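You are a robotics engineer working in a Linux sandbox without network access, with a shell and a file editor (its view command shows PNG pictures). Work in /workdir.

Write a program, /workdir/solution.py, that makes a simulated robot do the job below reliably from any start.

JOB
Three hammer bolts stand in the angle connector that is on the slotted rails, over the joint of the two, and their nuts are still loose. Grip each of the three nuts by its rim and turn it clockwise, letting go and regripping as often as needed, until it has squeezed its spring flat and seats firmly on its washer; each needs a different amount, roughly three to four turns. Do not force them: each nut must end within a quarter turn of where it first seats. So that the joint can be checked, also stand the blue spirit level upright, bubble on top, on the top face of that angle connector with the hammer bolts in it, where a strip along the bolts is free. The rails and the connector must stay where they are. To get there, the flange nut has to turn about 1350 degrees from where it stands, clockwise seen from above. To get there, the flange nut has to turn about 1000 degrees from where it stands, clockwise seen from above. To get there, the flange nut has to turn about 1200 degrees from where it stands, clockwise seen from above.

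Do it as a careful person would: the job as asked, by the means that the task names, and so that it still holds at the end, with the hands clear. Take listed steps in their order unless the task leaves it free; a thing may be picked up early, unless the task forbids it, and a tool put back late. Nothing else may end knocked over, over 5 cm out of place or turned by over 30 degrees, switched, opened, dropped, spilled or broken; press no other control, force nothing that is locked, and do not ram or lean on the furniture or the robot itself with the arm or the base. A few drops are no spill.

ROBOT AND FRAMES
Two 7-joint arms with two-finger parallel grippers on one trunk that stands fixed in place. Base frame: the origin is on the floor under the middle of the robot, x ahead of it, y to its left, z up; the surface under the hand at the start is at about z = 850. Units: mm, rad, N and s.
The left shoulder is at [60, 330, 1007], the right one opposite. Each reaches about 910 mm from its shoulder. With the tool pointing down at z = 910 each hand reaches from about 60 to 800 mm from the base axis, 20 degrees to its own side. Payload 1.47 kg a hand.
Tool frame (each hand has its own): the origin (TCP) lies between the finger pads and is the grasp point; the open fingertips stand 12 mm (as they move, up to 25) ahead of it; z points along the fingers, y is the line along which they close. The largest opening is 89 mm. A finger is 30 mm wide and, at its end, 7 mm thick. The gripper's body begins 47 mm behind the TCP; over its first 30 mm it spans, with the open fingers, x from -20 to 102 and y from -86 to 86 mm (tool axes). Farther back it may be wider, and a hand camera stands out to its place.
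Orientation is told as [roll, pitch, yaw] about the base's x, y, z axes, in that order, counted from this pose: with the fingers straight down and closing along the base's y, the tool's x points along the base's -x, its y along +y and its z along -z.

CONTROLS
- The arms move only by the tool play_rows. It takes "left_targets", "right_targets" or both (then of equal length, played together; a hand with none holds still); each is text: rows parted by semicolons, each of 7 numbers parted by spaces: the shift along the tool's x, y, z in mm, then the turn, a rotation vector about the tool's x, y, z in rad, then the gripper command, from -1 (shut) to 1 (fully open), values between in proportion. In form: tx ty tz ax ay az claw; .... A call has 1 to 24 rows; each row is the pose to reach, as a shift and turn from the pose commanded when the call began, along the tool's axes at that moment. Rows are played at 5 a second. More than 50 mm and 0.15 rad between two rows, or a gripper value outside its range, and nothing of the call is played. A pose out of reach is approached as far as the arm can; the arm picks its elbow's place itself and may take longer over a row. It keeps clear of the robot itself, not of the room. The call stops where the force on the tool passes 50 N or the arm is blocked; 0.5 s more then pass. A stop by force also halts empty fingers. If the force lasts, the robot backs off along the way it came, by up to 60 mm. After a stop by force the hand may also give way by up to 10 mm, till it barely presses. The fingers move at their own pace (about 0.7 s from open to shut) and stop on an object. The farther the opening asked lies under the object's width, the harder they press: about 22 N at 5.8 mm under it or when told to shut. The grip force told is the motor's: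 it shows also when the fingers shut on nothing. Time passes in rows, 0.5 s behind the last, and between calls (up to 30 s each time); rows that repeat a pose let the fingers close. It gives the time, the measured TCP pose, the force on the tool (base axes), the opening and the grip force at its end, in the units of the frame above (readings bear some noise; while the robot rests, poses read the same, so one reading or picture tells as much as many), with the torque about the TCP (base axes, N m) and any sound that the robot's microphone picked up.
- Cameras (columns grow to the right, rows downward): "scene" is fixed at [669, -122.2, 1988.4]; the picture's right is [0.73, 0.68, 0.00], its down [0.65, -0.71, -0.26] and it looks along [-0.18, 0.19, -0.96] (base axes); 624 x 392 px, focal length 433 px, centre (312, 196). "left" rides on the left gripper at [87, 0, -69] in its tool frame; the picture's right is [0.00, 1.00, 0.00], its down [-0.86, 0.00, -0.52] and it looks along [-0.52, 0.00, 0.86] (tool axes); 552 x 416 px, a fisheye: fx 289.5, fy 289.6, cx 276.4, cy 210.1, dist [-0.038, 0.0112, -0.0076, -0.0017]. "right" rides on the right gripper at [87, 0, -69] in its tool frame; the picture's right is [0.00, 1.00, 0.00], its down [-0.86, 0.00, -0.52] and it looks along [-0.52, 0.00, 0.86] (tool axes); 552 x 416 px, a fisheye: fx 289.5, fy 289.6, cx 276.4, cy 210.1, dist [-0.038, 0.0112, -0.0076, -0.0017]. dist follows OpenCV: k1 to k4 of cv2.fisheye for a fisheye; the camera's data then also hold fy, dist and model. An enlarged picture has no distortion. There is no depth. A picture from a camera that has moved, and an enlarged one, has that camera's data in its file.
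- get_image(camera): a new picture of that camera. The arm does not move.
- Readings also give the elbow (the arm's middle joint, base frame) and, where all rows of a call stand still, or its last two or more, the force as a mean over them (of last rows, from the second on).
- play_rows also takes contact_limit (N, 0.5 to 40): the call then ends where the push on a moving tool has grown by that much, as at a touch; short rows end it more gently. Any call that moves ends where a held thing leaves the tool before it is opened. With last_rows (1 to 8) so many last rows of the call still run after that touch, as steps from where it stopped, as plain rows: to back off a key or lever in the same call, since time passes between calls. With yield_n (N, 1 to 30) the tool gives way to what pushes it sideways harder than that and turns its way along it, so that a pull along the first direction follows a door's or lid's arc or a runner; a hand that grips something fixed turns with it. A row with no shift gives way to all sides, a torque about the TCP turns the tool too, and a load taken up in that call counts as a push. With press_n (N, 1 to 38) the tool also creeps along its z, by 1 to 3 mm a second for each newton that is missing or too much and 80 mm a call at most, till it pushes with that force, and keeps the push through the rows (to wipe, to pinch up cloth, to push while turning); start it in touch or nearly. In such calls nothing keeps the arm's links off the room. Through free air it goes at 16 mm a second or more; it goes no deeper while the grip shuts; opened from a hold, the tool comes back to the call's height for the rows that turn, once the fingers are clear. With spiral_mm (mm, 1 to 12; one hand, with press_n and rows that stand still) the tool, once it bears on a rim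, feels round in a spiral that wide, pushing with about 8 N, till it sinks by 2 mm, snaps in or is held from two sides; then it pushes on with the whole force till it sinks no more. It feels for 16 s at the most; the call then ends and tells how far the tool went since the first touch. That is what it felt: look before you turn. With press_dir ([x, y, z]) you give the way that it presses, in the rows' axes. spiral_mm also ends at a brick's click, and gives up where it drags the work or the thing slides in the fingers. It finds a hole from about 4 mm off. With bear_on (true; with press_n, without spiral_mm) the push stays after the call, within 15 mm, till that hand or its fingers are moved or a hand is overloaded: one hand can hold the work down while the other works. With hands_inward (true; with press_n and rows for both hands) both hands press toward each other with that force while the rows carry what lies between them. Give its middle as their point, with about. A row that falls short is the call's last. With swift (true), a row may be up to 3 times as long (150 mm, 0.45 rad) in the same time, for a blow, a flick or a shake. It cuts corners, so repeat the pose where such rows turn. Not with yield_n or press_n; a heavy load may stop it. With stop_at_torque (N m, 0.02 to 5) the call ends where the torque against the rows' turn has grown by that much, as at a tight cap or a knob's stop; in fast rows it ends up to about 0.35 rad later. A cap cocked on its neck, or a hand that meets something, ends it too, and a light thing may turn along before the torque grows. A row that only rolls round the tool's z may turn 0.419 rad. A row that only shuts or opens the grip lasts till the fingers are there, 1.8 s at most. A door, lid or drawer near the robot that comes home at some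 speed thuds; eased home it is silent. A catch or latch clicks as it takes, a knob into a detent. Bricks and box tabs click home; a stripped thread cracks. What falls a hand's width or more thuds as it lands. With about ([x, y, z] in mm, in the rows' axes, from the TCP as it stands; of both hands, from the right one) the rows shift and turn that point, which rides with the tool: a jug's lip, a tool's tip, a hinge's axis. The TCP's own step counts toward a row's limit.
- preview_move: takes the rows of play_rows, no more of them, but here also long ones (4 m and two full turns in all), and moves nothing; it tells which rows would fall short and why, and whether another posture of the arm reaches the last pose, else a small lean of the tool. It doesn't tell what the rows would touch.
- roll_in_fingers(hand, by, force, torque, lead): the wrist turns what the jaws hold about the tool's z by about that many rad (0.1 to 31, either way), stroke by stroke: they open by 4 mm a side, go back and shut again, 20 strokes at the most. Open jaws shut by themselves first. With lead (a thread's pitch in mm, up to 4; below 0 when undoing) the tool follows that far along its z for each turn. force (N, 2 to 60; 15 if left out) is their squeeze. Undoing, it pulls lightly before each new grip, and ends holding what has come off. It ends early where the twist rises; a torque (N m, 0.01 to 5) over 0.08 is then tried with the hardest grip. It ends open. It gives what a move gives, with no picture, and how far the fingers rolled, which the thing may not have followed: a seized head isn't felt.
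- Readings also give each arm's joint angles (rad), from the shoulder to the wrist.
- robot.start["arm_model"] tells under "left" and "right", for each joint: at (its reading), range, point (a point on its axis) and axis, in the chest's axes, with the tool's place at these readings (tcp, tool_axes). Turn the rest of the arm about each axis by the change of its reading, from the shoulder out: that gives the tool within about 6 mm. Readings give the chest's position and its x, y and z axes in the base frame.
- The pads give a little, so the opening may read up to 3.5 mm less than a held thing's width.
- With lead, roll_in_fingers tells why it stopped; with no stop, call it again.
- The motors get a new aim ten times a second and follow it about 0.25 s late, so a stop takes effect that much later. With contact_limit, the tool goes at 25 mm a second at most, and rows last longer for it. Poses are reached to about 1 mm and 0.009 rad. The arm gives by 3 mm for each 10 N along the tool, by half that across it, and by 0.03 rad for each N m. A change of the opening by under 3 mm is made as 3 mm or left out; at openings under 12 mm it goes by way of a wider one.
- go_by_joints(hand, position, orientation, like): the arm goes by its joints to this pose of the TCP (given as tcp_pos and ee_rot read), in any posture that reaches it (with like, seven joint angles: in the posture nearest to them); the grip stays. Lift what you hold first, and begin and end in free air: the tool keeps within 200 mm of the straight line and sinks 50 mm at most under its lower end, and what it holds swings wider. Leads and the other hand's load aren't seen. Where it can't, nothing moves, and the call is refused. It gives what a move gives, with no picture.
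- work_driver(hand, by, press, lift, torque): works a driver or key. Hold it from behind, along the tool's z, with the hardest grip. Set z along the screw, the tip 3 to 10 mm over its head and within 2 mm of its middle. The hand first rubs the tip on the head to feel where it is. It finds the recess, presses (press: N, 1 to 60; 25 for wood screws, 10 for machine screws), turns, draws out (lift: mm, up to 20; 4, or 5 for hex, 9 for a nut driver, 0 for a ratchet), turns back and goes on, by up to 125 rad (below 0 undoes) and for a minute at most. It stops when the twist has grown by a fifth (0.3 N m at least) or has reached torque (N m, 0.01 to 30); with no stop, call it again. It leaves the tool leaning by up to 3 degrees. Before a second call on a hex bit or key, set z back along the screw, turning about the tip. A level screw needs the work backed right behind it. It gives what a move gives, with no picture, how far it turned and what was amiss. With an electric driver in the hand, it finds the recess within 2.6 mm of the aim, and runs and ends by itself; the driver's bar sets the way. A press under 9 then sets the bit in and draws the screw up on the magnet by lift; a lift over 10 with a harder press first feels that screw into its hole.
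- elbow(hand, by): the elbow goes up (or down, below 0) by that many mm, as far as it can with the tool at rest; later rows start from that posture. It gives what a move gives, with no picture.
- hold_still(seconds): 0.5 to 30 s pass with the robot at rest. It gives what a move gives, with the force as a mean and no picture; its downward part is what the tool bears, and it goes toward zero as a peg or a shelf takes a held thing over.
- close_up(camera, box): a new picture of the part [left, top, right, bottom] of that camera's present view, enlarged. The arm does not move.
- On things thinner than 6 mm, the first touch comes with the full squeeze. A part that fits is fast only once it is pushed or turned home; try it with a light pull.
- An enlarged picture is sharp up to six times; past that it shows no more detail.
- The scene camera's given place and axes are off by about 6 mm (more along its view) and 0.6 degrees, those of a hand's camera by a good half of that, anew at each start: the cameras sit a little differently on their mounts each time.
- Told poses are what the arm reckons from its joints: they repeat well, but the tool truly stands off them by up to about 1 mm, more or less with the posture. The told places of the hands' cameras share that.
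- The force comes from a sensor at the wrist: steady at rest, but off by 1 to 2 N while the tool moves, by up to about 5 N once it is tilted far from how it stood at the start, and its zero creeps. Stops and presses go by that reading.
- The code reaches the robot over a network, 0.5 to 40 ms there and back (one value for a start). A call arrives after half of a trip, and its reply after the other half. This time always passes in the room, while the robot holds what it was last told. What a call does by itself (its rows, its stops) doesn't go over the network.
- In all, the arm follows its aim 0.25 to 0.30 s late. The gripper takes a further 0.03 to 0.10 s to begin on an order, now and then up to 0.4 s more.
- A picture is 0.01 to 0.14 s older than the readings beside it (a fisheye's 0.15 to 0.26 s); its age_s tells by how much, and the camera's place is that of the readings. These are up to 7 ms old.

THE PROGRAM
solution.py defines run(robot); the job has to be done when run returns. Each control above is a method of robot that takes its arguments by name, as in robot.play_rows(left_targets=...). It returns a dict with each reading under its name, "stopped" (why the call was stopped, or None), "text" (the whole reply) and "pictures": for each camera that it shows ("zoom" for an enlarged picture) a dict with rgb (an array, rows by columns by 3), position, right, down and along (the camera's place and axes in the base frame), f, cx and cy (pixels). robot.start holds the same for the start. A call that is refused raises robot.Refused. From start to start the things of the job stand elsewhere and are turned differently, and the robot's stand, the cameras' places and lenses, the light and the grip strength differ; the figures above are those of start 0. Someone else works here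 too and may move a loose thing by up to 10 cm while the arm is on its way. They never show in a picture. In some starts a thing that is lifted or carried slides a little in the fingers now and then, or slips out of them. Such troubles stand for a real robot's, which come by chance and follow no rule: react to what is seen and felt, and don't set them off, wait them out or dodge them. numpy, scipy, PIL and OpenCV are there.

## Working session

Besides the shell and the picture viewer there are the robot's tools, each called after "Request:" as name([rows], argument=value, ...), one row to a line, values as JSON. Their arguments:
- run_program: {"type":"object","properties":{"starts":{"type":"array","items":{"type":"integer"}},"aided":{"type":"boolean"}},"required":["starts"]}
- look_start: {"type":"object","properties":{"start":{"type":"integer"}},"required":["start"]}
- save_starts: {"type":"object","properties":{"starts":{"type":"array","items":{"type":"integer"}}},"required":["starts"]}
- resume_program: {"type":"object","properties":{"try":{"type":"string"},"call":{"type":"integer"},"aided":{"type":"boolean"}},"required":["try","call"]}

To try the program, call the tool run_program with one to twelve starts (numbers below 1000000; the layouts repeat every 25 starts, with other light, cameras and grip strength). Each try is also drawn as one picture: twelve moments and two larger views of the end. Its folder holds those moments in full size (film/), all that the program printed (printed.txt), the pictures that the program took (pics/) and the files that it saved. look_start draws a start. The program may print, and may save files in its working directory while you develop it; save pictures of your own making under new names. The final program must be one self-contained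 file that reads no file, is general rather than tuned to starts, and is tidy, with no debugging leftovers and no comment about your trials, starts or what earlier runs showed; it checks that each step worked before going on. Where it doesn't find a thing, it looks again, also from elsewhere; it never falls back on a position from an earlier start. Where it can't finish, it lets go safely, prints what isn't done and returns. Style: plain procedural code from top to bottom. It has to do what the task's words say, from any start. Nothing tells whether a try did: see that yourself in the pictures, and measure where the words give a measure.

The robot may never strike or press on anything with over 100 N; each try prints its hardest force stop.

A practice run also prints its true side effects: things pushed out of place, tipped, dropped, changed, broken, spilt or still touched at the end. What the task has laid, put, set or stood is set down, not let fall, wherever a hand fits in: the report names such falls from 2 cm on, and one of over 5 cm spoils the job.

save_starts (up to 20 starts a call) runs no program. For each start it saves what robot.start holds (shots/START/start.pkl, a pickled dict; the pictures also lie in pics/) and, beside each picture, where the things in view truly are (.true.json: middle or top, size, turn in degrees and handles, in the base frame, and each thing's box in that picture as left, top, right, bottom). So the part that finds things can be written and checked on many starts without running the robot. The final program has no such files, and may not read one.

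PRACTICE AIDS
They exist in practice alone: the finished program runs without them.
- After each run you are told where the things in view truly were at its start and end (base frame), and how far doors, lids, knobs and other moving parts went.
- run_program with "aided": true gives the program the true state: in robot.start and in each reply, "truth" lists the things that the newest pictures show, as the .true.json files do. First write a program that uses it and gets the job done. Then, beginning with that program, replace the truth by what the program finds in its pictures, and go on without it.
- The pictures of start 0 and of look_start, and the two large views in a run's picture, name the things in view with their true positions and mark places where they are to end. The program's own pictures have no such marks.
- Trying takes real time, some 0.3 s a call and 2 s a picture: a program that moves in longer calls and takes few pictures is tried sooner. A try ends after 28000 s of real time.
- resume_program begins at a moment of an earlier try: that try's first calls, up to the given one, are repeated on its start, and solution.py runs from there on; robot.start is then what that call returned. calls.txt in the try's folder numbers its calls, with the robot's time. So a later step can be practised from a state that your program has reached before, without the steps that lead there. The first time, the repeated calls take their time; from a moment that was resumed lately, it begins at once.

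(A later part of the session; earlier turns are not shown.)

```bash
cd /workdir && cp good_028.py solution.py && md5sum solution.py good_028.py && cat a_base.py a_nuts.py
```

```text
6c5a0514f66da4896d9dee240b948c94  solution.py
6c5a0514f66da4896d9dee240b948c94  good_028.py
"""Seat the three flange nuts, then stand the spirit level on the angle connector.

Lengths are in mm, angles in rad, places in the base frame.
"""
import contextlib
import itertools

import cv2
import numpy as np
from scipy import ndimage, signal
from scipy.spatial.transform import Rotation

# The robot
SIDE = {'left': 1, 'right': -1}
OTHER = {'left': 'right', 'right': 'left'}
SHOULDER = {'left': np.array([60.0, 330.0, 1007.0]), 'right': np.array([60.0, -330.0, 1007.0])}
TOOL_DOWN = Rotation.from_matrix(np.diag([-1.0, 1.0, -1.0]))
OPEN = 89.0            # widest opening
TIP = 25.0             # fingertips ahead of the TCP when nearly shut
CAMERA_OUT = 87.0      # hand camera beside the TCP, along the tool's x
REACH = 636.0          # the most that stretch() may give
PARKED_JOINTS = [0.4, -0.85, -0.35, 1.85, -0.3, 2.05, -1.5]     # of either arm, its elbow up
UP = np.array([0.0, 0.0, 1.0])

# The things
TABLE_Z = 850.0
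RAIL_HEIGHT = 100.0
RAIL_WIDTH = 100.0
PLATE = 8.0            # thickness of the connector
SLOT_PITCH = 50.0
STRIP = 37.0           # middle of the free strip, from the line of the bolts
THREAD = 1.75
SEAT_TORQUE = 0.15     # N m; a loose nut takes next to none
LEVEL_WIDTH = 22.0
LEVEL_HEIGHT = 52.0
LEVEL_HOLD = 38.0      # TCP over the foot of the upright level
GIVER_OFFSET = 35.0    # grips of a hand-over, from the level's middle
TAKER_OFFSET = 28.0
CLEAR_Z = TABLE_Z + 205.0   # TCP height at which the fingers, and a level in them, pass over the bolts

aim = {}               # for each hand: the commanded pose (x, y, z, roll, pitch, yaw) and opening
mount = {}             # for each hand: how far its camera sits from its told place, in the tool's axes


class NotDone(Exception):
    """A step that could not be finished."""


# ---------------------------------------------------------------- moving

def wrap(angle):
    return (angle + np.pi) % (2 * np.pi) - np.pi


def unit(angle):
    return np.array([np.cos(angle), np.sin(angle), 0.0])


def bearing(vector):
    return np.arctan2(vector[1], vector[0])


def tool_axes(pose):
    return Rotation.from_euler('xyz', pose[3:]) * TOOL_DOWN


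def measured(reply, hand, near):
    """The hand's pose as read, with its angles unwrapped toward those of the pose `near`."""
    pose = np.array([*reply[hand + '_tcp_pos'], *reply[hand + '_ee_rot']], float)
    pose[3:] = near[3:] + wrap(pose[3:] - near[3:])
    return pose


def move(robot, hand, place=None, yaw=None, gap=None, roll=0.0, step=45.0, turn=0.14, rest=0, **limits):
    """Go straight to a pose, the tool pointing down unless rolled; "stopped" tells if it was not reached."""
    state = aim[hand]
    start = state['pose'].copy()
    goal = np.array([*(start[:3] if place is None else place), roll, 0, start[5] if yaw is None else yaw])
    if gap is not None:
        state['gap'] = gap
    way = goal - start
    count = int(max(np.linalg.norm(way[:3]) / step, np.linalg.norm(way[3:]) / turn)) + 1
    path = [start + way * (i + 1) / count for i in range(count)] + [goal] * rest
    for first in range(0, len(path), 24):
        part = path[first:first + 24]
        back = tool_axes(state['pose']).inv()
        rows, before = [], np.zeros(3)
        for pose in part:
            spin = (back * tool_axes(pose)).as_rotvec()
            if np.linalg.norm(spin - before) > np.pi:
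                spin *= 1 - 2 * np.pi / np.linalg.norm(spin)
            before = spin
            row = [*back.apply(pose[:3] - state['pose'][:3]), *spin, 2 * state['gap'] / OPEN - 1]
            rows.append(' '.join('%.4f' % value for value in row))
        reply = robot.play_rows(**{hand + '_targets': ';'.join(rows)}, **limits)
        reached = measured(reply, hand, (state['pose'] + part[-1]) / 2)
        miss = reached - part[-1]
        if reply['stopped'] or np.linalg.norm(miss[:3]) > 5 or np.linalg.norm(miss[3:]) > 0.05:
            state['pose'] = reached
            return dict(reply, stopped=reply['stopped'] or 'fell short')
        free = np.linalg.norm(way[:3]) > 15 and np.linalg.norm(reply[hand + '_contact_force']) < 1.5
        state['pose'] = part[-1] + (0.5 * miss if free else 0)
    return reply


def stretch(hand, place):
    """Distance that the arm has to span to its wrist, with the tool pointing down at this place."""
    out = np.asarray(place) - SHOULDER[hand]
    return np.hypot(out[2] + 247, np.hypot(out[0], out[1]) - 76)


def easy_yaw(hand, place):
    """The yaw at which the wrist's roll stands in the middle of its range."""
    return bearing(np.asarray(place) - SHOULDER[hand]) + SIDE[hand] * np.pi


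def yaw_along(hand, place, angle):
    """Of the two yaws that lay the tool's x along this line, the easier one for the wrist."""
    easy = easy_yaw(hand, place)
    return easy + wrap(2 * (angle - easy)) / 2


def nearer_hand(place):
    return 'left' if place[1] > 0 else 'right'


def rise(robot, hand):
    place = aim[hand]['pose'][:3]
    if place[2] < CLEAR_Z - 8:
        move(robot, hand, [*place[:2], CLEAR_Z])


def park(robot, hand):
    """Take the hand out of the way, and undo the sideways drift of its elbow, which costs reach."""
    place, yaw = [250.0, SIDE[hand] * 420.0, TABLE_Z + 370], SIDE[hand] * np.pi / 2
    if np.linalg.norm(aim[hand]['pose'][:3] - place) < 20:
        return
    rise(robot, hand)
    reply = move(robot, hand, place, yaw)
    if not reply['stopped'] and reply[hand + '_joint angles'][0] > PARKED_JOINTS[0] + 0.3:
        with contextlib.suppress(robot.Refused):
            robot.go_by_joints(hand=hand, position=place, orientation=[0.0, 0.0, yaw], like=PARKED_JOINTS)
            aim[hand]['pose'] = np.array([*place, 0.0, 0.0, yaw])


def travel(robot, hand, place, yaw, gap):
    """Take the other hand out of the way and come to a pose over the work from above."""
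    park(robot, OTHER[hand])
    rise(robot, hand)
    if np.linalg.norm(aim[hand]['pose'][:3] - place) < 250 and abs(aim[hand]['pose'][5] - yaw) > 1:
        move(robot, hand, yaw=yaw, gap=gap, turn=0.4)
    return move(robot, hand, place, yaw, gap, rest=1)


# ---------------------------------------------------------------- seeing

def project(picture, points):
    """Column and row at which the points show in the picture."""
    rays = np.asarray(points, float) - picture['position']
    x, y, z = (rays @ picture[axis] for axis in ('right', 'down', 'along'))
    if picture.get('model') == 'fisheye':
        radius = np.maximum(np.hypot(x, y), 1e-9)
        angle = np.arctan2(radius, z)
        scale = angle * np.polyval([*picture['dist'][::-1], 1], np.minimum(angle, 1.2) ** 2) / radius
    else:
        scale = 1 / np.maximum(z, 1e-3)
    return (picture['cx'] + picture['f'] * scale * x,
            picture['cy'] + picture.get('fy', picture['f']) * scale * y)


def plan_view(picture, centre, half, cell):
    """The picture redrawn on the level plane through `centre`, and the place of each cell."""
    xs, ys = (centre[i] + np.arange(-half[i], half[i] + cell / 2, cell) for i in (0, 1))
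    grid = np.stack(np.broadcast_arrays(xs[:, None], ys[None, :], centre[2]), -1)
    columns, rows = project(picture, grid)
    view = cv2.remap(picture['rgb'], columns.astype('f4'), rows.astype('f4'), cv2.INTER_LINEAR)
    return view.astype(float), grid


def look(robot, camera):
    picture = robot.get_image(camera=camera)['pictures'][camera]
    shift = tool_axes(aim[camera]['pose']).apply(mount[camera]) if camera in mount else 0
    return dict(picture, position=np.asarray(picture['position']) + shift)

def ring_score(view, cell, inner, outer):
    """For each cell, how well the edges between the two radii run in circles round it (up to 1)."""
    grey = ndimage.gaussian_filter(np.log(view.mean(2) + 20), 0.8)
    slope_x, slope_y = np.gradient(grey, cell)
    slope = slope_x + 1j * slope_y
    edges = slope ** 2 / (abs(slope) ** 2 + 0.02 ** 2)
    span = cell * np.arange(-int(outer / cell), int(outer / cell) + 1)
    offset = span[:, None] + 1j * span[None, :]
    ring = (abs(offset) >= inner) & (abs(offset) <= outer)
    return signal.fftconvolve(edges, ring * np.exp(-2j * np.angle(offset)) / ring.sum(), 'same').real


def row_of_washers(picture):
    """Rough places of the three best round things in a row on bare metal, or None."""
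    cell = 1.5
    view, grid = plan_view(picture, [480, 0, TABLE_Z + RAIL_HEIGHT + 14], (220, 400), cell)
    grey = np.ptp(view, axis=2) < 0.25 * (view.max(2) + 20)
    on_metal = np.clip((ndimage.uniform_filter(grey.astype(float), 30) - 0.5) / 0.35, 0, 1)
    score = ring_score(view, cell, 13, 21) * on_metal
    peaks = (score == ndimage.maximum_filter(score, 41)) & (score > 0.2)
    found = sorted(zip(score[peaks], grid[peaks]), key=lambda peak: -peak[0])[:8]
    for trio in sorted(itertools.combinations(found, 3), key=lambda trio: -sum(s for s, _ in trio)):
        places = np.array([place for _, place in trio])
        spread = np.linalg.svd(places - places.mean(0))[1]
        if spread[1] < 6 and spread[0] < 260:
            return places[np.argsort(places[:, 1])]
    return None


def nut_below(robot, hand, guess, yaw):
    """Put the hand's camera straight over the guess; the nut's axis as seen from there, or None."""
    travel(robot, hand, [*(guess + CAMERA_OUT * unit(yaw))[:2], CLEAR_Z], yaw, OPEN)
    view, grid = plan_view(look(robot, hand), [*guess[:2], TABLE_Z + RAIL_HEIGHT + 22], (44, 44), 0.4)
    score = ring_score(view, 0.4, 5, 20)
    return grid.reshape(-1, 3)[score.argmax()] if score.max() > 0.33 else None


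def centre_on_nut(robot, hand, guess):
    """Two looks, the hand half a turn apart: their mean is the nut's axis, the rest the camera's error."""
    for _ in range(3):
        yaws = easy_yaw(hand, guess) + np.array([-np.pi / 2, np.pi / 2])
        yaws = sorted(yaws, key=lambda yaw: abs(yaw - aim[hand]['pose'][5]))
        seen = [nut_below(robot, hand, guess, yaw) for yaw in yaws]
        good = [place for place in seen if place is not None]
        if not good:
            return None
        shift = np.linalg.norm((np.mean(good, 0) - guess)[:2])
        guess = np.mean(good, 0)
        if len(good) == 2 and shift < 15 and np.linalg.norm(good[0] - good[1]) < 25:
            mount[hand] += tool_axes(aim[hand]['pose']).inv().apply(guess - good[1])
            return guess
    return None


def find_nuts(robot):
    """The hand that is to turn the nuts, and their places from right to left."""
    for hand, x, y in [('left', 400, 0), ('right', 470, -80), ('left', 470, 120), ('right', 330, 0)]:
        travel(robot, hand, [x, y, TABLE_Z + 350], 0.0, OPEN)
        row = row_of_washers(look(robot, hand))
        if row is None:
            continue
        hand = nearer_hand(row[1])
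        nuts = [centre_on_nut(robot, hand, guess) for guess in row]
        if all(nut is not None for nut in nuts):
            centre_on_nut(robot, OTHER[hand], nuts[1 - SIDE[hand]])     # to correct that camera, too
            return hand, np.array(nuts)
    raise NotDone('the three nuts were not found')


# ---------------------------------------------------------------- the connector

def feel_height(robot, place, along, lowest):
    """Height of the face under `place`, felt with shut fingers; None if it lies under `lowest`."""
    hand = nearer_hand(place)
    travel(robot, hand, [*place[:2], CLEAR_Z], yaw_along(hand, place, bearing(along)), 0)
    move(robot, hand, [*place[:2], TABLE_Z + RAIL_HEIGHT + PLATE + TIP + 10], contact_limit=8)
    reply = move(robot, hand, [*place[:2], lowest + TIP], step=2, contact_limit=4)
    return reply[hand + '_tcp_pos'][2] - TIP if reply['stopped'] else None


def feel_strip(robot, nuts):
    """Feel out the connector's top face: the middle of its free strip, and how the rail runs."""
    along = unit(bearing(nuts[2] - nuts[0]))
    across = np.cross(along, UP)
    between = (nuts[1] + nuts[2]) / 2
    lowest = TABLE_Z + RAIL_HEIGHT - 6
    heights = {side: feel_height(robot, between + side * STRIP * across, along, lowest) or lowest
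               for side in (-1, 1)}
    side = max(heights, key=heights.get)
    if heights[side] - heights[-side] < PLATE / 2:
        raise NotDone('no free strip was felt beside the bolts')
    middle = nuts.mean(0) + side * STRIP * across
    ends = []
    for nut, way in ((nuts[0], -along), (nuts[2], along)):
        end = middle + ((nut - middle) @ along) * along
        for _ in range(6):
            if feel_height(robot, end + SLOT_PITCH * way, along, heights[side] - PLATE / 2) is None:
                break
            end = end + SLOT_PITCH * way
        ends.append(end)
    strip = np.array([*np.mean(ends, 0)[:2], heights[side]])
    return {'strip': strip, 'along': along, 'across': across, 'bolts': nuts.mean(0)}


# ---------------------------------------------------------------- the nuts

def seat_nut(robot, hand, nut, face_z):
    """Turn a nut clockwise, half a turn to a grip, until it seats. Tells if it did.

    A quick stroke overruns the seat, and the pads may flick the hexagon back. So a stop is
    followed by a slow stroke with the pads on the flats, and only a stop in that one counts.
    """
    easy = easy_yaw(hand, nut)
    place = np.array([*nut[:2], face_z + TIP + 17.5])
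    lowest = place[2] - 6.5
    travel(robot, hand, [*nut[:2], CLEAR_Z], easy + np.pi / 2, 32)
    if move(robot, hand, place, contact_limit=6)['stopped']:
        return False
    slow = False
    for _ in range(18):
        width = move(robot, hand, gap=0)[hand + '_opening']
        yaw = aim[hand]['pose'][5]
        stopped = False
        if width > 23:                      # on the flange, under the hexagon
            place[2] += 2
        elif width < 15:                    # on the bolt, over the nut
            place[2] -= 2
        elif slow:
            stopped = move(robot, hand, place, yaw - 1.3, turn=0.055, stop_at_torque=SEAT_TORQUE)['stopped']
        else:
            place[2] = max(place[2] - THREAD / 2, min(place[2], lowest))
            stopped = move(robot, hand, place, yaw - np.pi, turn=0.4, stop_at_torque=SEAT_TORQUE)['stopped']
        move(robot, hand, gap=32)
        tight = 'torque' in (stopped or '')
        if tight and slow:
            return True
        slow = tight
        flats = aim[hand]['pose'][5] + 0.14
        yaw = easy + 0.5 + wrap(6 * (flats - easy - 0.5)) / 6 if slow else easy + np.pi / 2
        move(robot, hand, place, yaw, turn=0.4)
    return False
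```

```bash
cd /workdir && cat a_level.py a_run.py
```

```text
# ---------------------------------------------------------------- finding the level

def blue_bar(picture, centre, half, cell):
    """The longest slim blue thing on a level plane, or None. Its "vial" is None if it shows none."""
    view, grid = plan_view(picture, centre, half, cell)
    red, green, blue = np.moveaxis(view, 2, 0)
    body = ndimage.binary_opening(blue - np.maximum(red, green) > 0.12 * (blue + 25), np.ones([int(9 / cell)] * 2))
    glass = ndimage.binary_opening((green > 0.98 * red) & (green > 1.25 * blue + 10))
    if not body.any():
        return None
    groups, count = ndimage.label(ndimage.distance_transform_edt(~body) * cell < 35)
    best = None
    for group in range(1, count + 1):
        points = grid[body & (groups == group)]
        if len(points) * cell ** 2 < 1200:
            continue
        angle = np.radians(cv2.minAreaRect(points[:, :2].astype('f4'))[2])
        way = max(unit(angle), unit(angle + np.pi / 2), key=lambda way: np.ptp(points @ way))
        side = np.cross(UP, way)
        ends, edges = np.percentile(points @ way, [0.2, 99.8]), np.percentile(points @ side, [1, 99])
        length, width = np.ptp(ends) + cell, np.ptp(edges) + cell
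        if not (2 * width < length < 520 and width < 80) or (best and length < best['length']):
            continue
        best = {'centre': ends.mean() * way + edges.mean() * side + centre[2] * UP,
                'way': way, 'length': length, 'width': width, 'vial': None}
        vials, number = ndimage.label(glass & (groups == group))
        for vial in (grid[vials == n] for n in range(1, number + 1)):
            if 28 < np.ptp(vial @ way) + cell < 60:
                best['vial'] = vial.mean(0)
                best['centre'] += ((best['vial'] - best['centre']) @ way) * way
    return best


def from_bolts(rail, place):
    """How far a place lies from the line of the bolts, and the way from that line toward it."""
    distance = (place - rail['bolts']) @ rail['across']
    return abs(distance), np.copysign(1, distance) * rail['across']


def floor_under(rail, place):
    return rail['strip'][2] if from_bolts(rail, place)[0] < RAIL_WIDTH / 2 + 8 else TABLE_Z


def spot_level(robot, rail):
    """The level's rough place and line: from the scene camera, or else from the hands' cameras."""
    for hand in SIDE:
        park(robot, hand)
    views = [('scene', None), ('left', (480, 60, 0)), ('right', (480, -60, 0)), ('left', (520, 280, 0)),
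             ('right', (520, -280, 0)), ('left', (450, 50, np.pi))]
    for camera, pose in views:
        if pose:
            travel(robot, camera, [*pose[:2], TABLE_Z + 360], pose[2], 0)
        picture = look(robot, camera)
        for floor in (rail['strip'][2], TABLE_Z):
            bar = blue_bar(picture, [650, 0, floor + 25], (450, 700), 2.5)
            if (bar and (bar['vial'] is not None or bar['length'] > 390)
                    and floor in (TABLE_Z, floor_under(rail, bar['centre']))):
                return bar
    raise NotDone('the spirit level was not found')


def choose_grip(rail, level):
    """The hand for the level and the point of its line, nearest its middle, that this hand reaches."""
    low = floor_under(rail, level['centre']) + LEVEL_HOLD + 25
    for offset in [0, *range(40, 206, 5)]:
        options = [(stretch(hand, [*point[:2], low]), hand, point) for hand in SIDE
                   for point in (level['centre'] + offset * level['way'], level['centre'] - offset * level['way'])]
        reached = [option for option in options if option[0] < REACH]
        if reached:
            over_strip = [*rail['strip'][:2], CLEAR_Z]
            return min(reached, key=lambda option: max(option[0], stretch(option[1], over_strip)))[1:]
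    return min(options, key=lambda option: option[0])[1:]


def examine_level(robot, rail, level):
    """Look straight down on the level where it is to be gripped; None if it isn't there."""
    for _ in range(3):
        hand, point = choose_grip(rail, level)
        floor = floor_under(rail, level['centre'])
        yaw = easy_yaw(hand, point)
        travel(robot, hand, [*(point + (CAMERA_OUT - 25) * unit(yaw))[:2], floor + 205], yaw, OPEN)
        picture = look(robot, hand)
        bar = blue_bar(picture, [*point[:2], floor + LEVEL_HEIGHT], (170, 170), 1.0)
        lying = bar is not None and bar['width'] > 37
        if lying:
            bar = blue_bar(picture, [*point[:2], floor + LEVEL_WIDTH], (170, 170), 1.0)
        if bar is None:
            return None
        if bar['vial'] is None:
            bar['centre'] += ((level['centre'] - bar['centre']) @ bar['way']) * bar['way']
        off_line = np.linalg.norm(np.cross(point - bar['centre'], bar['way'])[2])
        off_middle = abs((level['centre'] - bar['centre']) @ bar['way'])
        level = dict(bar, lying=lying, floor=floor)
        if off_line < 15 and off_middle < 30 and floor == floor_under(rail, level['centre']):
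            return level
    return None


# ---------------------------------------------------------------- handling the level

def grip_level(robot, hand, level, point, yaw):
    """Grip the level across, from above. Tells if it is between the fingers."""
    width, hold = (LEVEL_HEIGHT, 27) if level['lying'] else (LEVEL_WIDTH, LEVEL_HOLD)
    gap = width + (24 if level['floor'] == TABLE_Z else 14)
    place = np.array([*point[:2], level['floor'] + hold])
    easy = easy_yaw(hand, place)
    near = place + 70 * unit(easy) if stretch(hand, [*place[:2], CLEAR_Z]) > REACH else place
    travel(robot, hand, [*near[:2], CLEAR_Z], easy + wrap(yaw - easy), gap)
    move(robot, hand, place + 50 * UP)
    if not move(robot, hand, place, contact_limit=6)['stopped']:
        if abs(move(robot, hand, gap=0)[hand + '_opening'] - width) < 5:
            return True
        move(robot, hand, gap=gap)
    return False


def carry(robot, hand, place=None, yaw=None, roll=0.0):
    """Move with the level in the hand. Tells if it got there and is still held."""
    reply = move(robot, hand, place, yaw, roll=roll, step=30, turn=0.1)
    return not reply['stopped'] and reply[hand + '_opening'] > LEVEL_WIDTH / 2


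def hangs_well(robot, hand):
    """Tells if the hand bears the level's weight, and near enough to its middle for it not to tip."""
    reply = robot.hold_still(seconds=0.5)
    return reply[hand + '_contact_force'][2] < -2 and np.linalg.norm(reply[hand + '_ft_torque']) < 0.25


def set_down(robot, hand, place):
    """Lower the level at this TCP place until it is borne, and let go. Tells if it was set down."""
    reply = move(robot, hand, place + 12 * UP, step=5, contact_limit=6)
    if not reply['stopped']:
        reply = move(robot, hand, place - 12 * UP, step=2, contact_limit=6)
    width = reply[hand + '_opening']
    move(robot, hand, gap=width + 10, rest=1)
    move(robot, hand, aim[hand]['pose'][:3] + 45 * UP, step=15)
    return bool(reply['stopped']) and width > LEVEL_WIDTH / 2


def lifting_spot(rail, hand, place):
    """The nearest place, clear of the rail, from which the hand can lift to full height."""
    spot = np.array([*place[:2], CLEAR_Z])
    away = from_bolts(rail, spot)[1]
    for _ in range(80):
        if stretch(hand, spot) < REACH - 18:
            break
        spot += 8 * unit(bearing(SHOULDER[hand] - spot))
        spot += max(0, 160 - (spot - rail['bolts']) @ away) * away
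    return np.array([*spot[:2], place[2]])


def yaw_along_rail(rail, hand):
    """The nearest yaw at which the level in this hand lies along the rail."""
    yaw = aim[hand]['pose'][5]
    return yaw + wrap(2 * (bearing(rail['along']) - yaw)) / 2


def draw_from_rail(robot, rail, hand, level):
    """Where the gripper has no room beside the rail: draw the level out under the fingertips."""
    distance, away = from_bolts(rail, level['centre'])
    place = level['centre'] + max(0, RAIL_WIDTH / 2 + 25 - distance) * away + (TIP - 6) * UP
    easy = easy_yaw(hand, place)
    travel(robot, hand, [*place[:2], CLEAR_Z], easy + wrap(bearing(-away) - easy), 70)
    move(robot, hand, place + 10 * UP, contact_limit=6)
    if move(robot, hand, place - 8 * UP, step=2, contact_limit=4)['stopped']:
        move(robot, hand, aim[hand]['pose'][:3] + (150 - distance) * away, step=6, rest=1, press_n=8)


def pull_near(robot, rail, hand, level, point):
    """Where its middle is out of reach: take the level by its near part and slide it closer."""
    if not grip_level(robot, hand, level, point, yaw_along(hand, point, bearing(level['way']))):
        return
    place, yaw = aim[hand]['pose'][:3] + UP, yaw_along_rail(rail, hand)
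    to_middle = Rotation.from_euler('z', yaw - aim[hand]['pose'][5]).apply(level['centre'] - point)
    if carry(robot, hand, place, yaw):
        carry(robot, hand, lifting_spot(rail, hand, place + to_middle) - to_middle)
    move(robot, hand, gap=(LEVEL_HEIGHT if level['lying'] else LEVEL_WIDTH) + 20, rest=1)
    move(robot, hand, aim[hand]['pose'][:3] + 45 * UP)


def lift_level(robot, rail, hand, level, point, yaw):
    """Grip the level and bring it to full height, lying along the rail. Tells if it is there."""
    if not grip_level(robot, hand, level, point, yaw):
        return False
    home = aim[hand]['pose'][:3].copy()
    low = home + 20 * UP
    spot = lifting_spot(rail, hand, low)
    if (carry(robot, hand, low) and hangs_well(robot, hand) and carry(robot, hand, low, yaw_along_rail(rail, hand))
            and carry(robot, hand, spot) and carry(robot, hand, [*spot[:2], CLEAR_Z])):
        return True
    put_back(robot, hand, np.array([*aim[hand]['pose'][:2], home[2]]))
    return False


def put_back(robot, hand, place):
    """After a carry that failed: if the level is still in the hand, set it down at this TCP place."""
    if robot.hold_still(seconds=0.5)[hand + '_opening'] > LEVEL_WIDTH / 2:
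        carry(robot, hand, [*place[:2], aim[hand]['pose'][2]])
        set_down(robot, hand, place)


def hand_over(robot, rail, giver):
    """Roll the level upright in one hand and take it from above with the other. Tells if it worked.

    Each hand holds the level on its own side of the middle.
    """
    taker = OTHER[giver]
    toward_taker = SIDE[taker] * rail['along']
    middle = np.array([610.0, SIDE[taker] * 150.0, CLEAR_Z + 35])
    yaw, roll = bearing(-toward_taker), SIDE[taker] * np.pi / 2
    held = middle - GIVER_OFFSET * toward_taker - 16 * rail['across']
    taken = middle + TAKER_OFFSET * toward_taker + (LEVEL_HOLD - LEVEL_HEIGHT / 2) * UP
    if not (carry(robot, giver, [560, SIDE[giver] * 120, middle[2]], yaw) and carry(robot, giver, held, yaw, roll)):
        return False
    move(robot, taker, taken + 60 * toward_taker + 50 * UP, yaw_along(taker, taken, yaw), gap=60)
    move(robot, taker, taken + 45 * UP, contact_limit=8)
    if (move(robot, taker, taken, contact_limit=6)['stopped']
            or abs(move(robot, taker, gap=0)[taker + '_opening'] - LEVEL_WIDTH) > 5):
        move(robot, taker, gap=60)
        move(robot, taker, taken + 60 * toward_taker + 50 * UP)
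        park(robot, taker)
        return False
    move(robot, giver, gap=75, roll=roll, rest=1)
    move(robot, giver, held - 70 * rail['across'], roll=roll)
    move(robot, giver, [400, SIDE[giver] * 250, TABLE_Z + 350])
    park(robot, giver)
    return True


def bring_to_strip(robot, rail, hand, level):
    """Pick the level up, stand it upright if it lies, and set it on the strip. Tells if that went well."""
    point, goal = level['centre'], rail['strip'] + LEVEL_HOLD * UP
    yaw = yaw_along(hand, point, bearing(level['way']))
    if level['lying']:
        side = np.cross(UP, level['way'])
        yaw = bearing(side * ((level['vial'] - point) @ side)) + SIDE[hand] * np.pi / 2
        point = point + GIVER_OFFSET * unit(yaw)
    if not lift_level(robot, rail, hand, level, point, yaw):
        return False
    back = np.array([*aim[hand]['pose'][:2], level['floor'] + LEVEL_HOLD])
    if level['lying']:
        if not hand_over(robot, rail, hand):
            put_back(robot, hand, back - 11 * UP)
            return False
        hand = OTHER[hand]
        goal += TAKER_OFFSET * SIDE[hand] * rail['along']
        back = lifting_spot(rail, hand, back)
    if carry(robot, hand, [*goal[:2], CLEAR_Z + 15], yaw_along_rail(rail, hand)):
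        return set_down(robot, hand, goal)
    put_back(robot, hand, back)
    return False


def stands_on_strip(robot, rail):
    level = examine_level(robot, rail, {'centre': rail['strip'], 'way': rail['along']})
    if level is None or level['lying'] or level['vial'] is None:
        return False
    off = level['centre'] - rail['strip']
    return (abs(off @ rail['across']) < 12 and abs(off @ rail['along']) < 60
            and abs(level['way'] @ rail['across']) < 0.06)


def stand_level(robot, rail):
    """Find the level and take the next step with it, until it is seen standing on the strip."""
    misses = 0
    for _ in range(24):
        level = examine_level(robot, rail, spot_level(robot, rail))
        if level is None:
            continue
        hand, point = choose_grip(rail, level)
        room = from_bolts(rail, point)[0] - RAIL_WIDTH / 2
        needed = (90 if level['lying'] else 80) * abs(level['way'] @ rail['along'])
        if level['floor'] == TABLE_Z and room < needed:
            draw_from_rail(robot, rail, hand, level)
        elif np.linalg.norm(point - level['centre']) > 1:
            pull_near(robot, rail, hand, level, point)
        elif level['vial'] is not None:
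            if level['floor'] > TABLE_Z:        # a bolt may be in a finger's way
                level['centre'] += (0, 20, -20)[misses % 3] * level['way']
                misses += 1
            if bring_to_strip(robot, rail, hand, level) and stands_on_strip(robot, rail):
                return
    raise NotDone('the spirit level does not stand on the connector')


# ---------------------------------------------------------------- the job

def let_go(robot, hand):
    """Lower whatever the hand still holds until it is borne, and take the hand away."""
    if aim[hand]['gap'] == 0:
        put_back(robot, hand, np.array([*aim[hand]['pose'][:2], TABLE_Z + LEVEL_HOLD]))
    park(robot, hand)


def run(robot):
    for hand in SIDE:
        aim[hand] = {'pose': measured(robot.start, hand, np.zeros(6)), 'gap': OPEN}
        mount[hand] = np.zeros(3)
    names = ['seat the right nut', 'seat the middle nut', 'seat the left nut']
    to_do = names + ['stand the spirit level on the connector']
    try:
        hand, nuts = find_nuts(robot)
        rail = feel_strip(robot, nuts)
        for name, nut in zip(names, nuts):
            for _ in range(3):
                if seat_nut(robot, hand, nut, rail['strip'][2]):
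                    to_do.remove(name)
                    break
                park(robot, hand)
                nut = centre_on_nut(robot, hand, nut)
                if nut is None:
                    break
        stand_level(robot, rail)
        to_do.pop()
    except (NotDone, robot.Refused) as trouble:
        print('Stopped:', trouble)
    for hand in SIDE:
        let_go(robot, hand)
    if to_do:
        print('Not done:', '; '.join(to_do))
    else:
        print('The nuts are seated and the level stands on the connector.')
```

```bash
cd /workdir && cat build.sh a_run2.py a_drop.py dev.py logs.sh; ls runs | tail -30
```

```text
#!/bin/bash
cd /workdir; { cat a_base.py; printf '\n\n# ---------------------------------------------------------------- finding the nuts\n'; cat a_nuts.py; printf '\n'; cat a_level.py a_run.py; [ "$1" = dev ] && cat dev.py; } > solution.py; python -c "import solution"; wc -l solution.py

def tl(r): return [t for t in r['truth'] if t['name']=='spirit level'][0]
_ex=examine_level
def examine_level(robot,rail,level):
    out=_ex(robot,rail,level)
    print('EXAM', level['centre'].round(), '->', out and (out['centre'].round(), round(np.degrees(bearing(out['way'])),1), round(out['width'],1), out['lying'], out['vial'] is not None))
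    return out
def run(robot):
    for hand in SIDE:
        near=np.array([0,0,0,0,0,easy_yaw(hand,robot.start[hand+'_tcp_pos']) if robot.start['time_s']>0 else 0])
        aim[hand] = {'pose': measured(robot.start, hand, near), 'gap': OPEN}
        mount[hand] = np.zeros(3)
    T=robot.start.get('truth') or robot.get_image(camera='scene')['truth']
    C=np.array([t for t in T if t['name']=='angle connector'][0]['centre'],float)
    along=unit(np.radians(90.9))
    rail={'strip':np.array([C[0]-21,C[1],957.5]),'along':along,'across':np.cross(along,UP),'bolts':C+[17.3,-75,56]}
    if robot.start['time_s']==0:
        for hand,d in (('right',[19,-175,56]),('left',[16,25,56])):
            print('CAL',hand,centre_on_nut(robot,hand,C+d)-(C+d),mount[hand].round(1))
    try:
        stand_level(robot,rail); print('DONE')
    except NotDone as e: print('NOTDONE',e)
    for hand in SIDE: park(robot,hand)

# ---- dev: let the level fall once over the rail
_carry=carry; fault={'n':1}
def carry(robot,hand,place=None,yaw=None,roll=0.0):
    rng=fault.setdefault('rng',np.random.default_rng(int(abs(robot.start['pictures']['scene']['position'][0])*1000)))
    if fault['n'] and sys._getframe(1).f_code.co_name=='bring_to_strip':
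        fault['n']-=1
        a=aim[hand]['pose'][:3].copy(); g=np.array(place,float); u=(g-a)/np.linalg.norm(g-a)
        d=rng.uniform(-50,70)
        if d>0: p=g-d*u; q=g-max(0,d-60)*u
        else: move(robot,hand,g,step=30); p=g+(d+10)*UP; q=p-5*UP
        move(robot,hand,p,step=30)
        move(robot,hand,q,gap=26,step=25)
        r=move(robot,hand,rest=5)
        print('DROPPED at',p.round(),'goal',g.round(),[(t['centre'],t['yaw'],t['tilt']) for t in robot.get_image(camera='scene')['truth'] if t['name']=='spirit level'])
        return False
    return _carry(robot,hand,place,yaw,roll)
_pb=put_back
def put_back(robot,hand,place):
    if aim[hand]['gap']==0: _pb(robot,hand,place)

# ======== development harness
import builtins, sys
def print(*a):
    with open('log.txt','a') as f: builtins.print(*a,file=f)
_run=run
def run(robot):
    def wrapcall(name):
        def f(**kw):
            r=getattr(robot,name)(**kw)
            fr=sys._getframe(1); names=[]
            while fr and fr.f_code.co_name not in('run',): names.append(fr.f_code.co_name); fr=fr.f_back
            T=r.get('truth') or []
            nuts=[round(t['now']) for t in sorted([t for t in T if t['name']=='flange nut' and t['shut_open'][1]<2100],key=lambda t:t['centre'][1])]
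            L=[(*[round(x) for x in t['centre']],round(t['yaw']),t['tilt']) for t in T if t['name']=='spirit level']
            tag='/'.join(n for n in names[::-1] if n not in('move','<listcomp>','<dictcomp>','play'))
            if name=='play_rows':
                for h in ('left','right'):
                    if h+'_targets' in kw:
                        rd=lambda k,n=1: ' '.join(('%%.%df'%n)%x for x in r[h+'_'+k])
                        print('  .',r['time_s'],tag,h[0],'p',rd('tcp_pos'),'r',rd('ee_rot',2),'F',rd('contact_force'),'T',rd('ft_torque',2),'o',r[h+'_opening'],'J',rd('joint angles'),nuts,L,(r['stopped'] or '')[:60],*[l for l in r['text'].split('\n') if 'heard' in l])
            else: print('  .',tag,name,kw if name!='go_by_joints' else (kw['hand'],r[kw['hand']+'_joint angles'],r[kw['hand']+'_tcp_pos'],r['stopped']),L)
            return r
        return f
    class R:
        start=robot.start; Refused=robot.Refused
    for n in ('play_rows','get_image','close_up','hold_still','preview_move','go_by_joints','elbow'): setattr(R,n,staticmethod(wrapcall(n)))
    _run(R)
#!/bin/bash
n=$(ls -d runs/* | tail -1 | sed 's/_start.*//'); [ -n "$2" ] && n=runs/$2
for d in $(ls -d ${n}_* | sort -t t -k3 -n); do echo "== $d"; cat $(find $d -name log.txt) | grep -E "${1:-.}" | cut -c1-${W:-200}; done
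026_start218
026_start219
026_start220
026_start221
026_start231
026_start232
027_start301
027_start304
027_start307
027_start313
027_start319
027_start322
027_start323
027_start324
028_start522
028_start523
028_start524
028_start525
028_start526
028_start527
028_start528
028_start529
028_start530
028_start531
028_start532
028_start533
029_start527
029_start529
029_start532
030_start527
```

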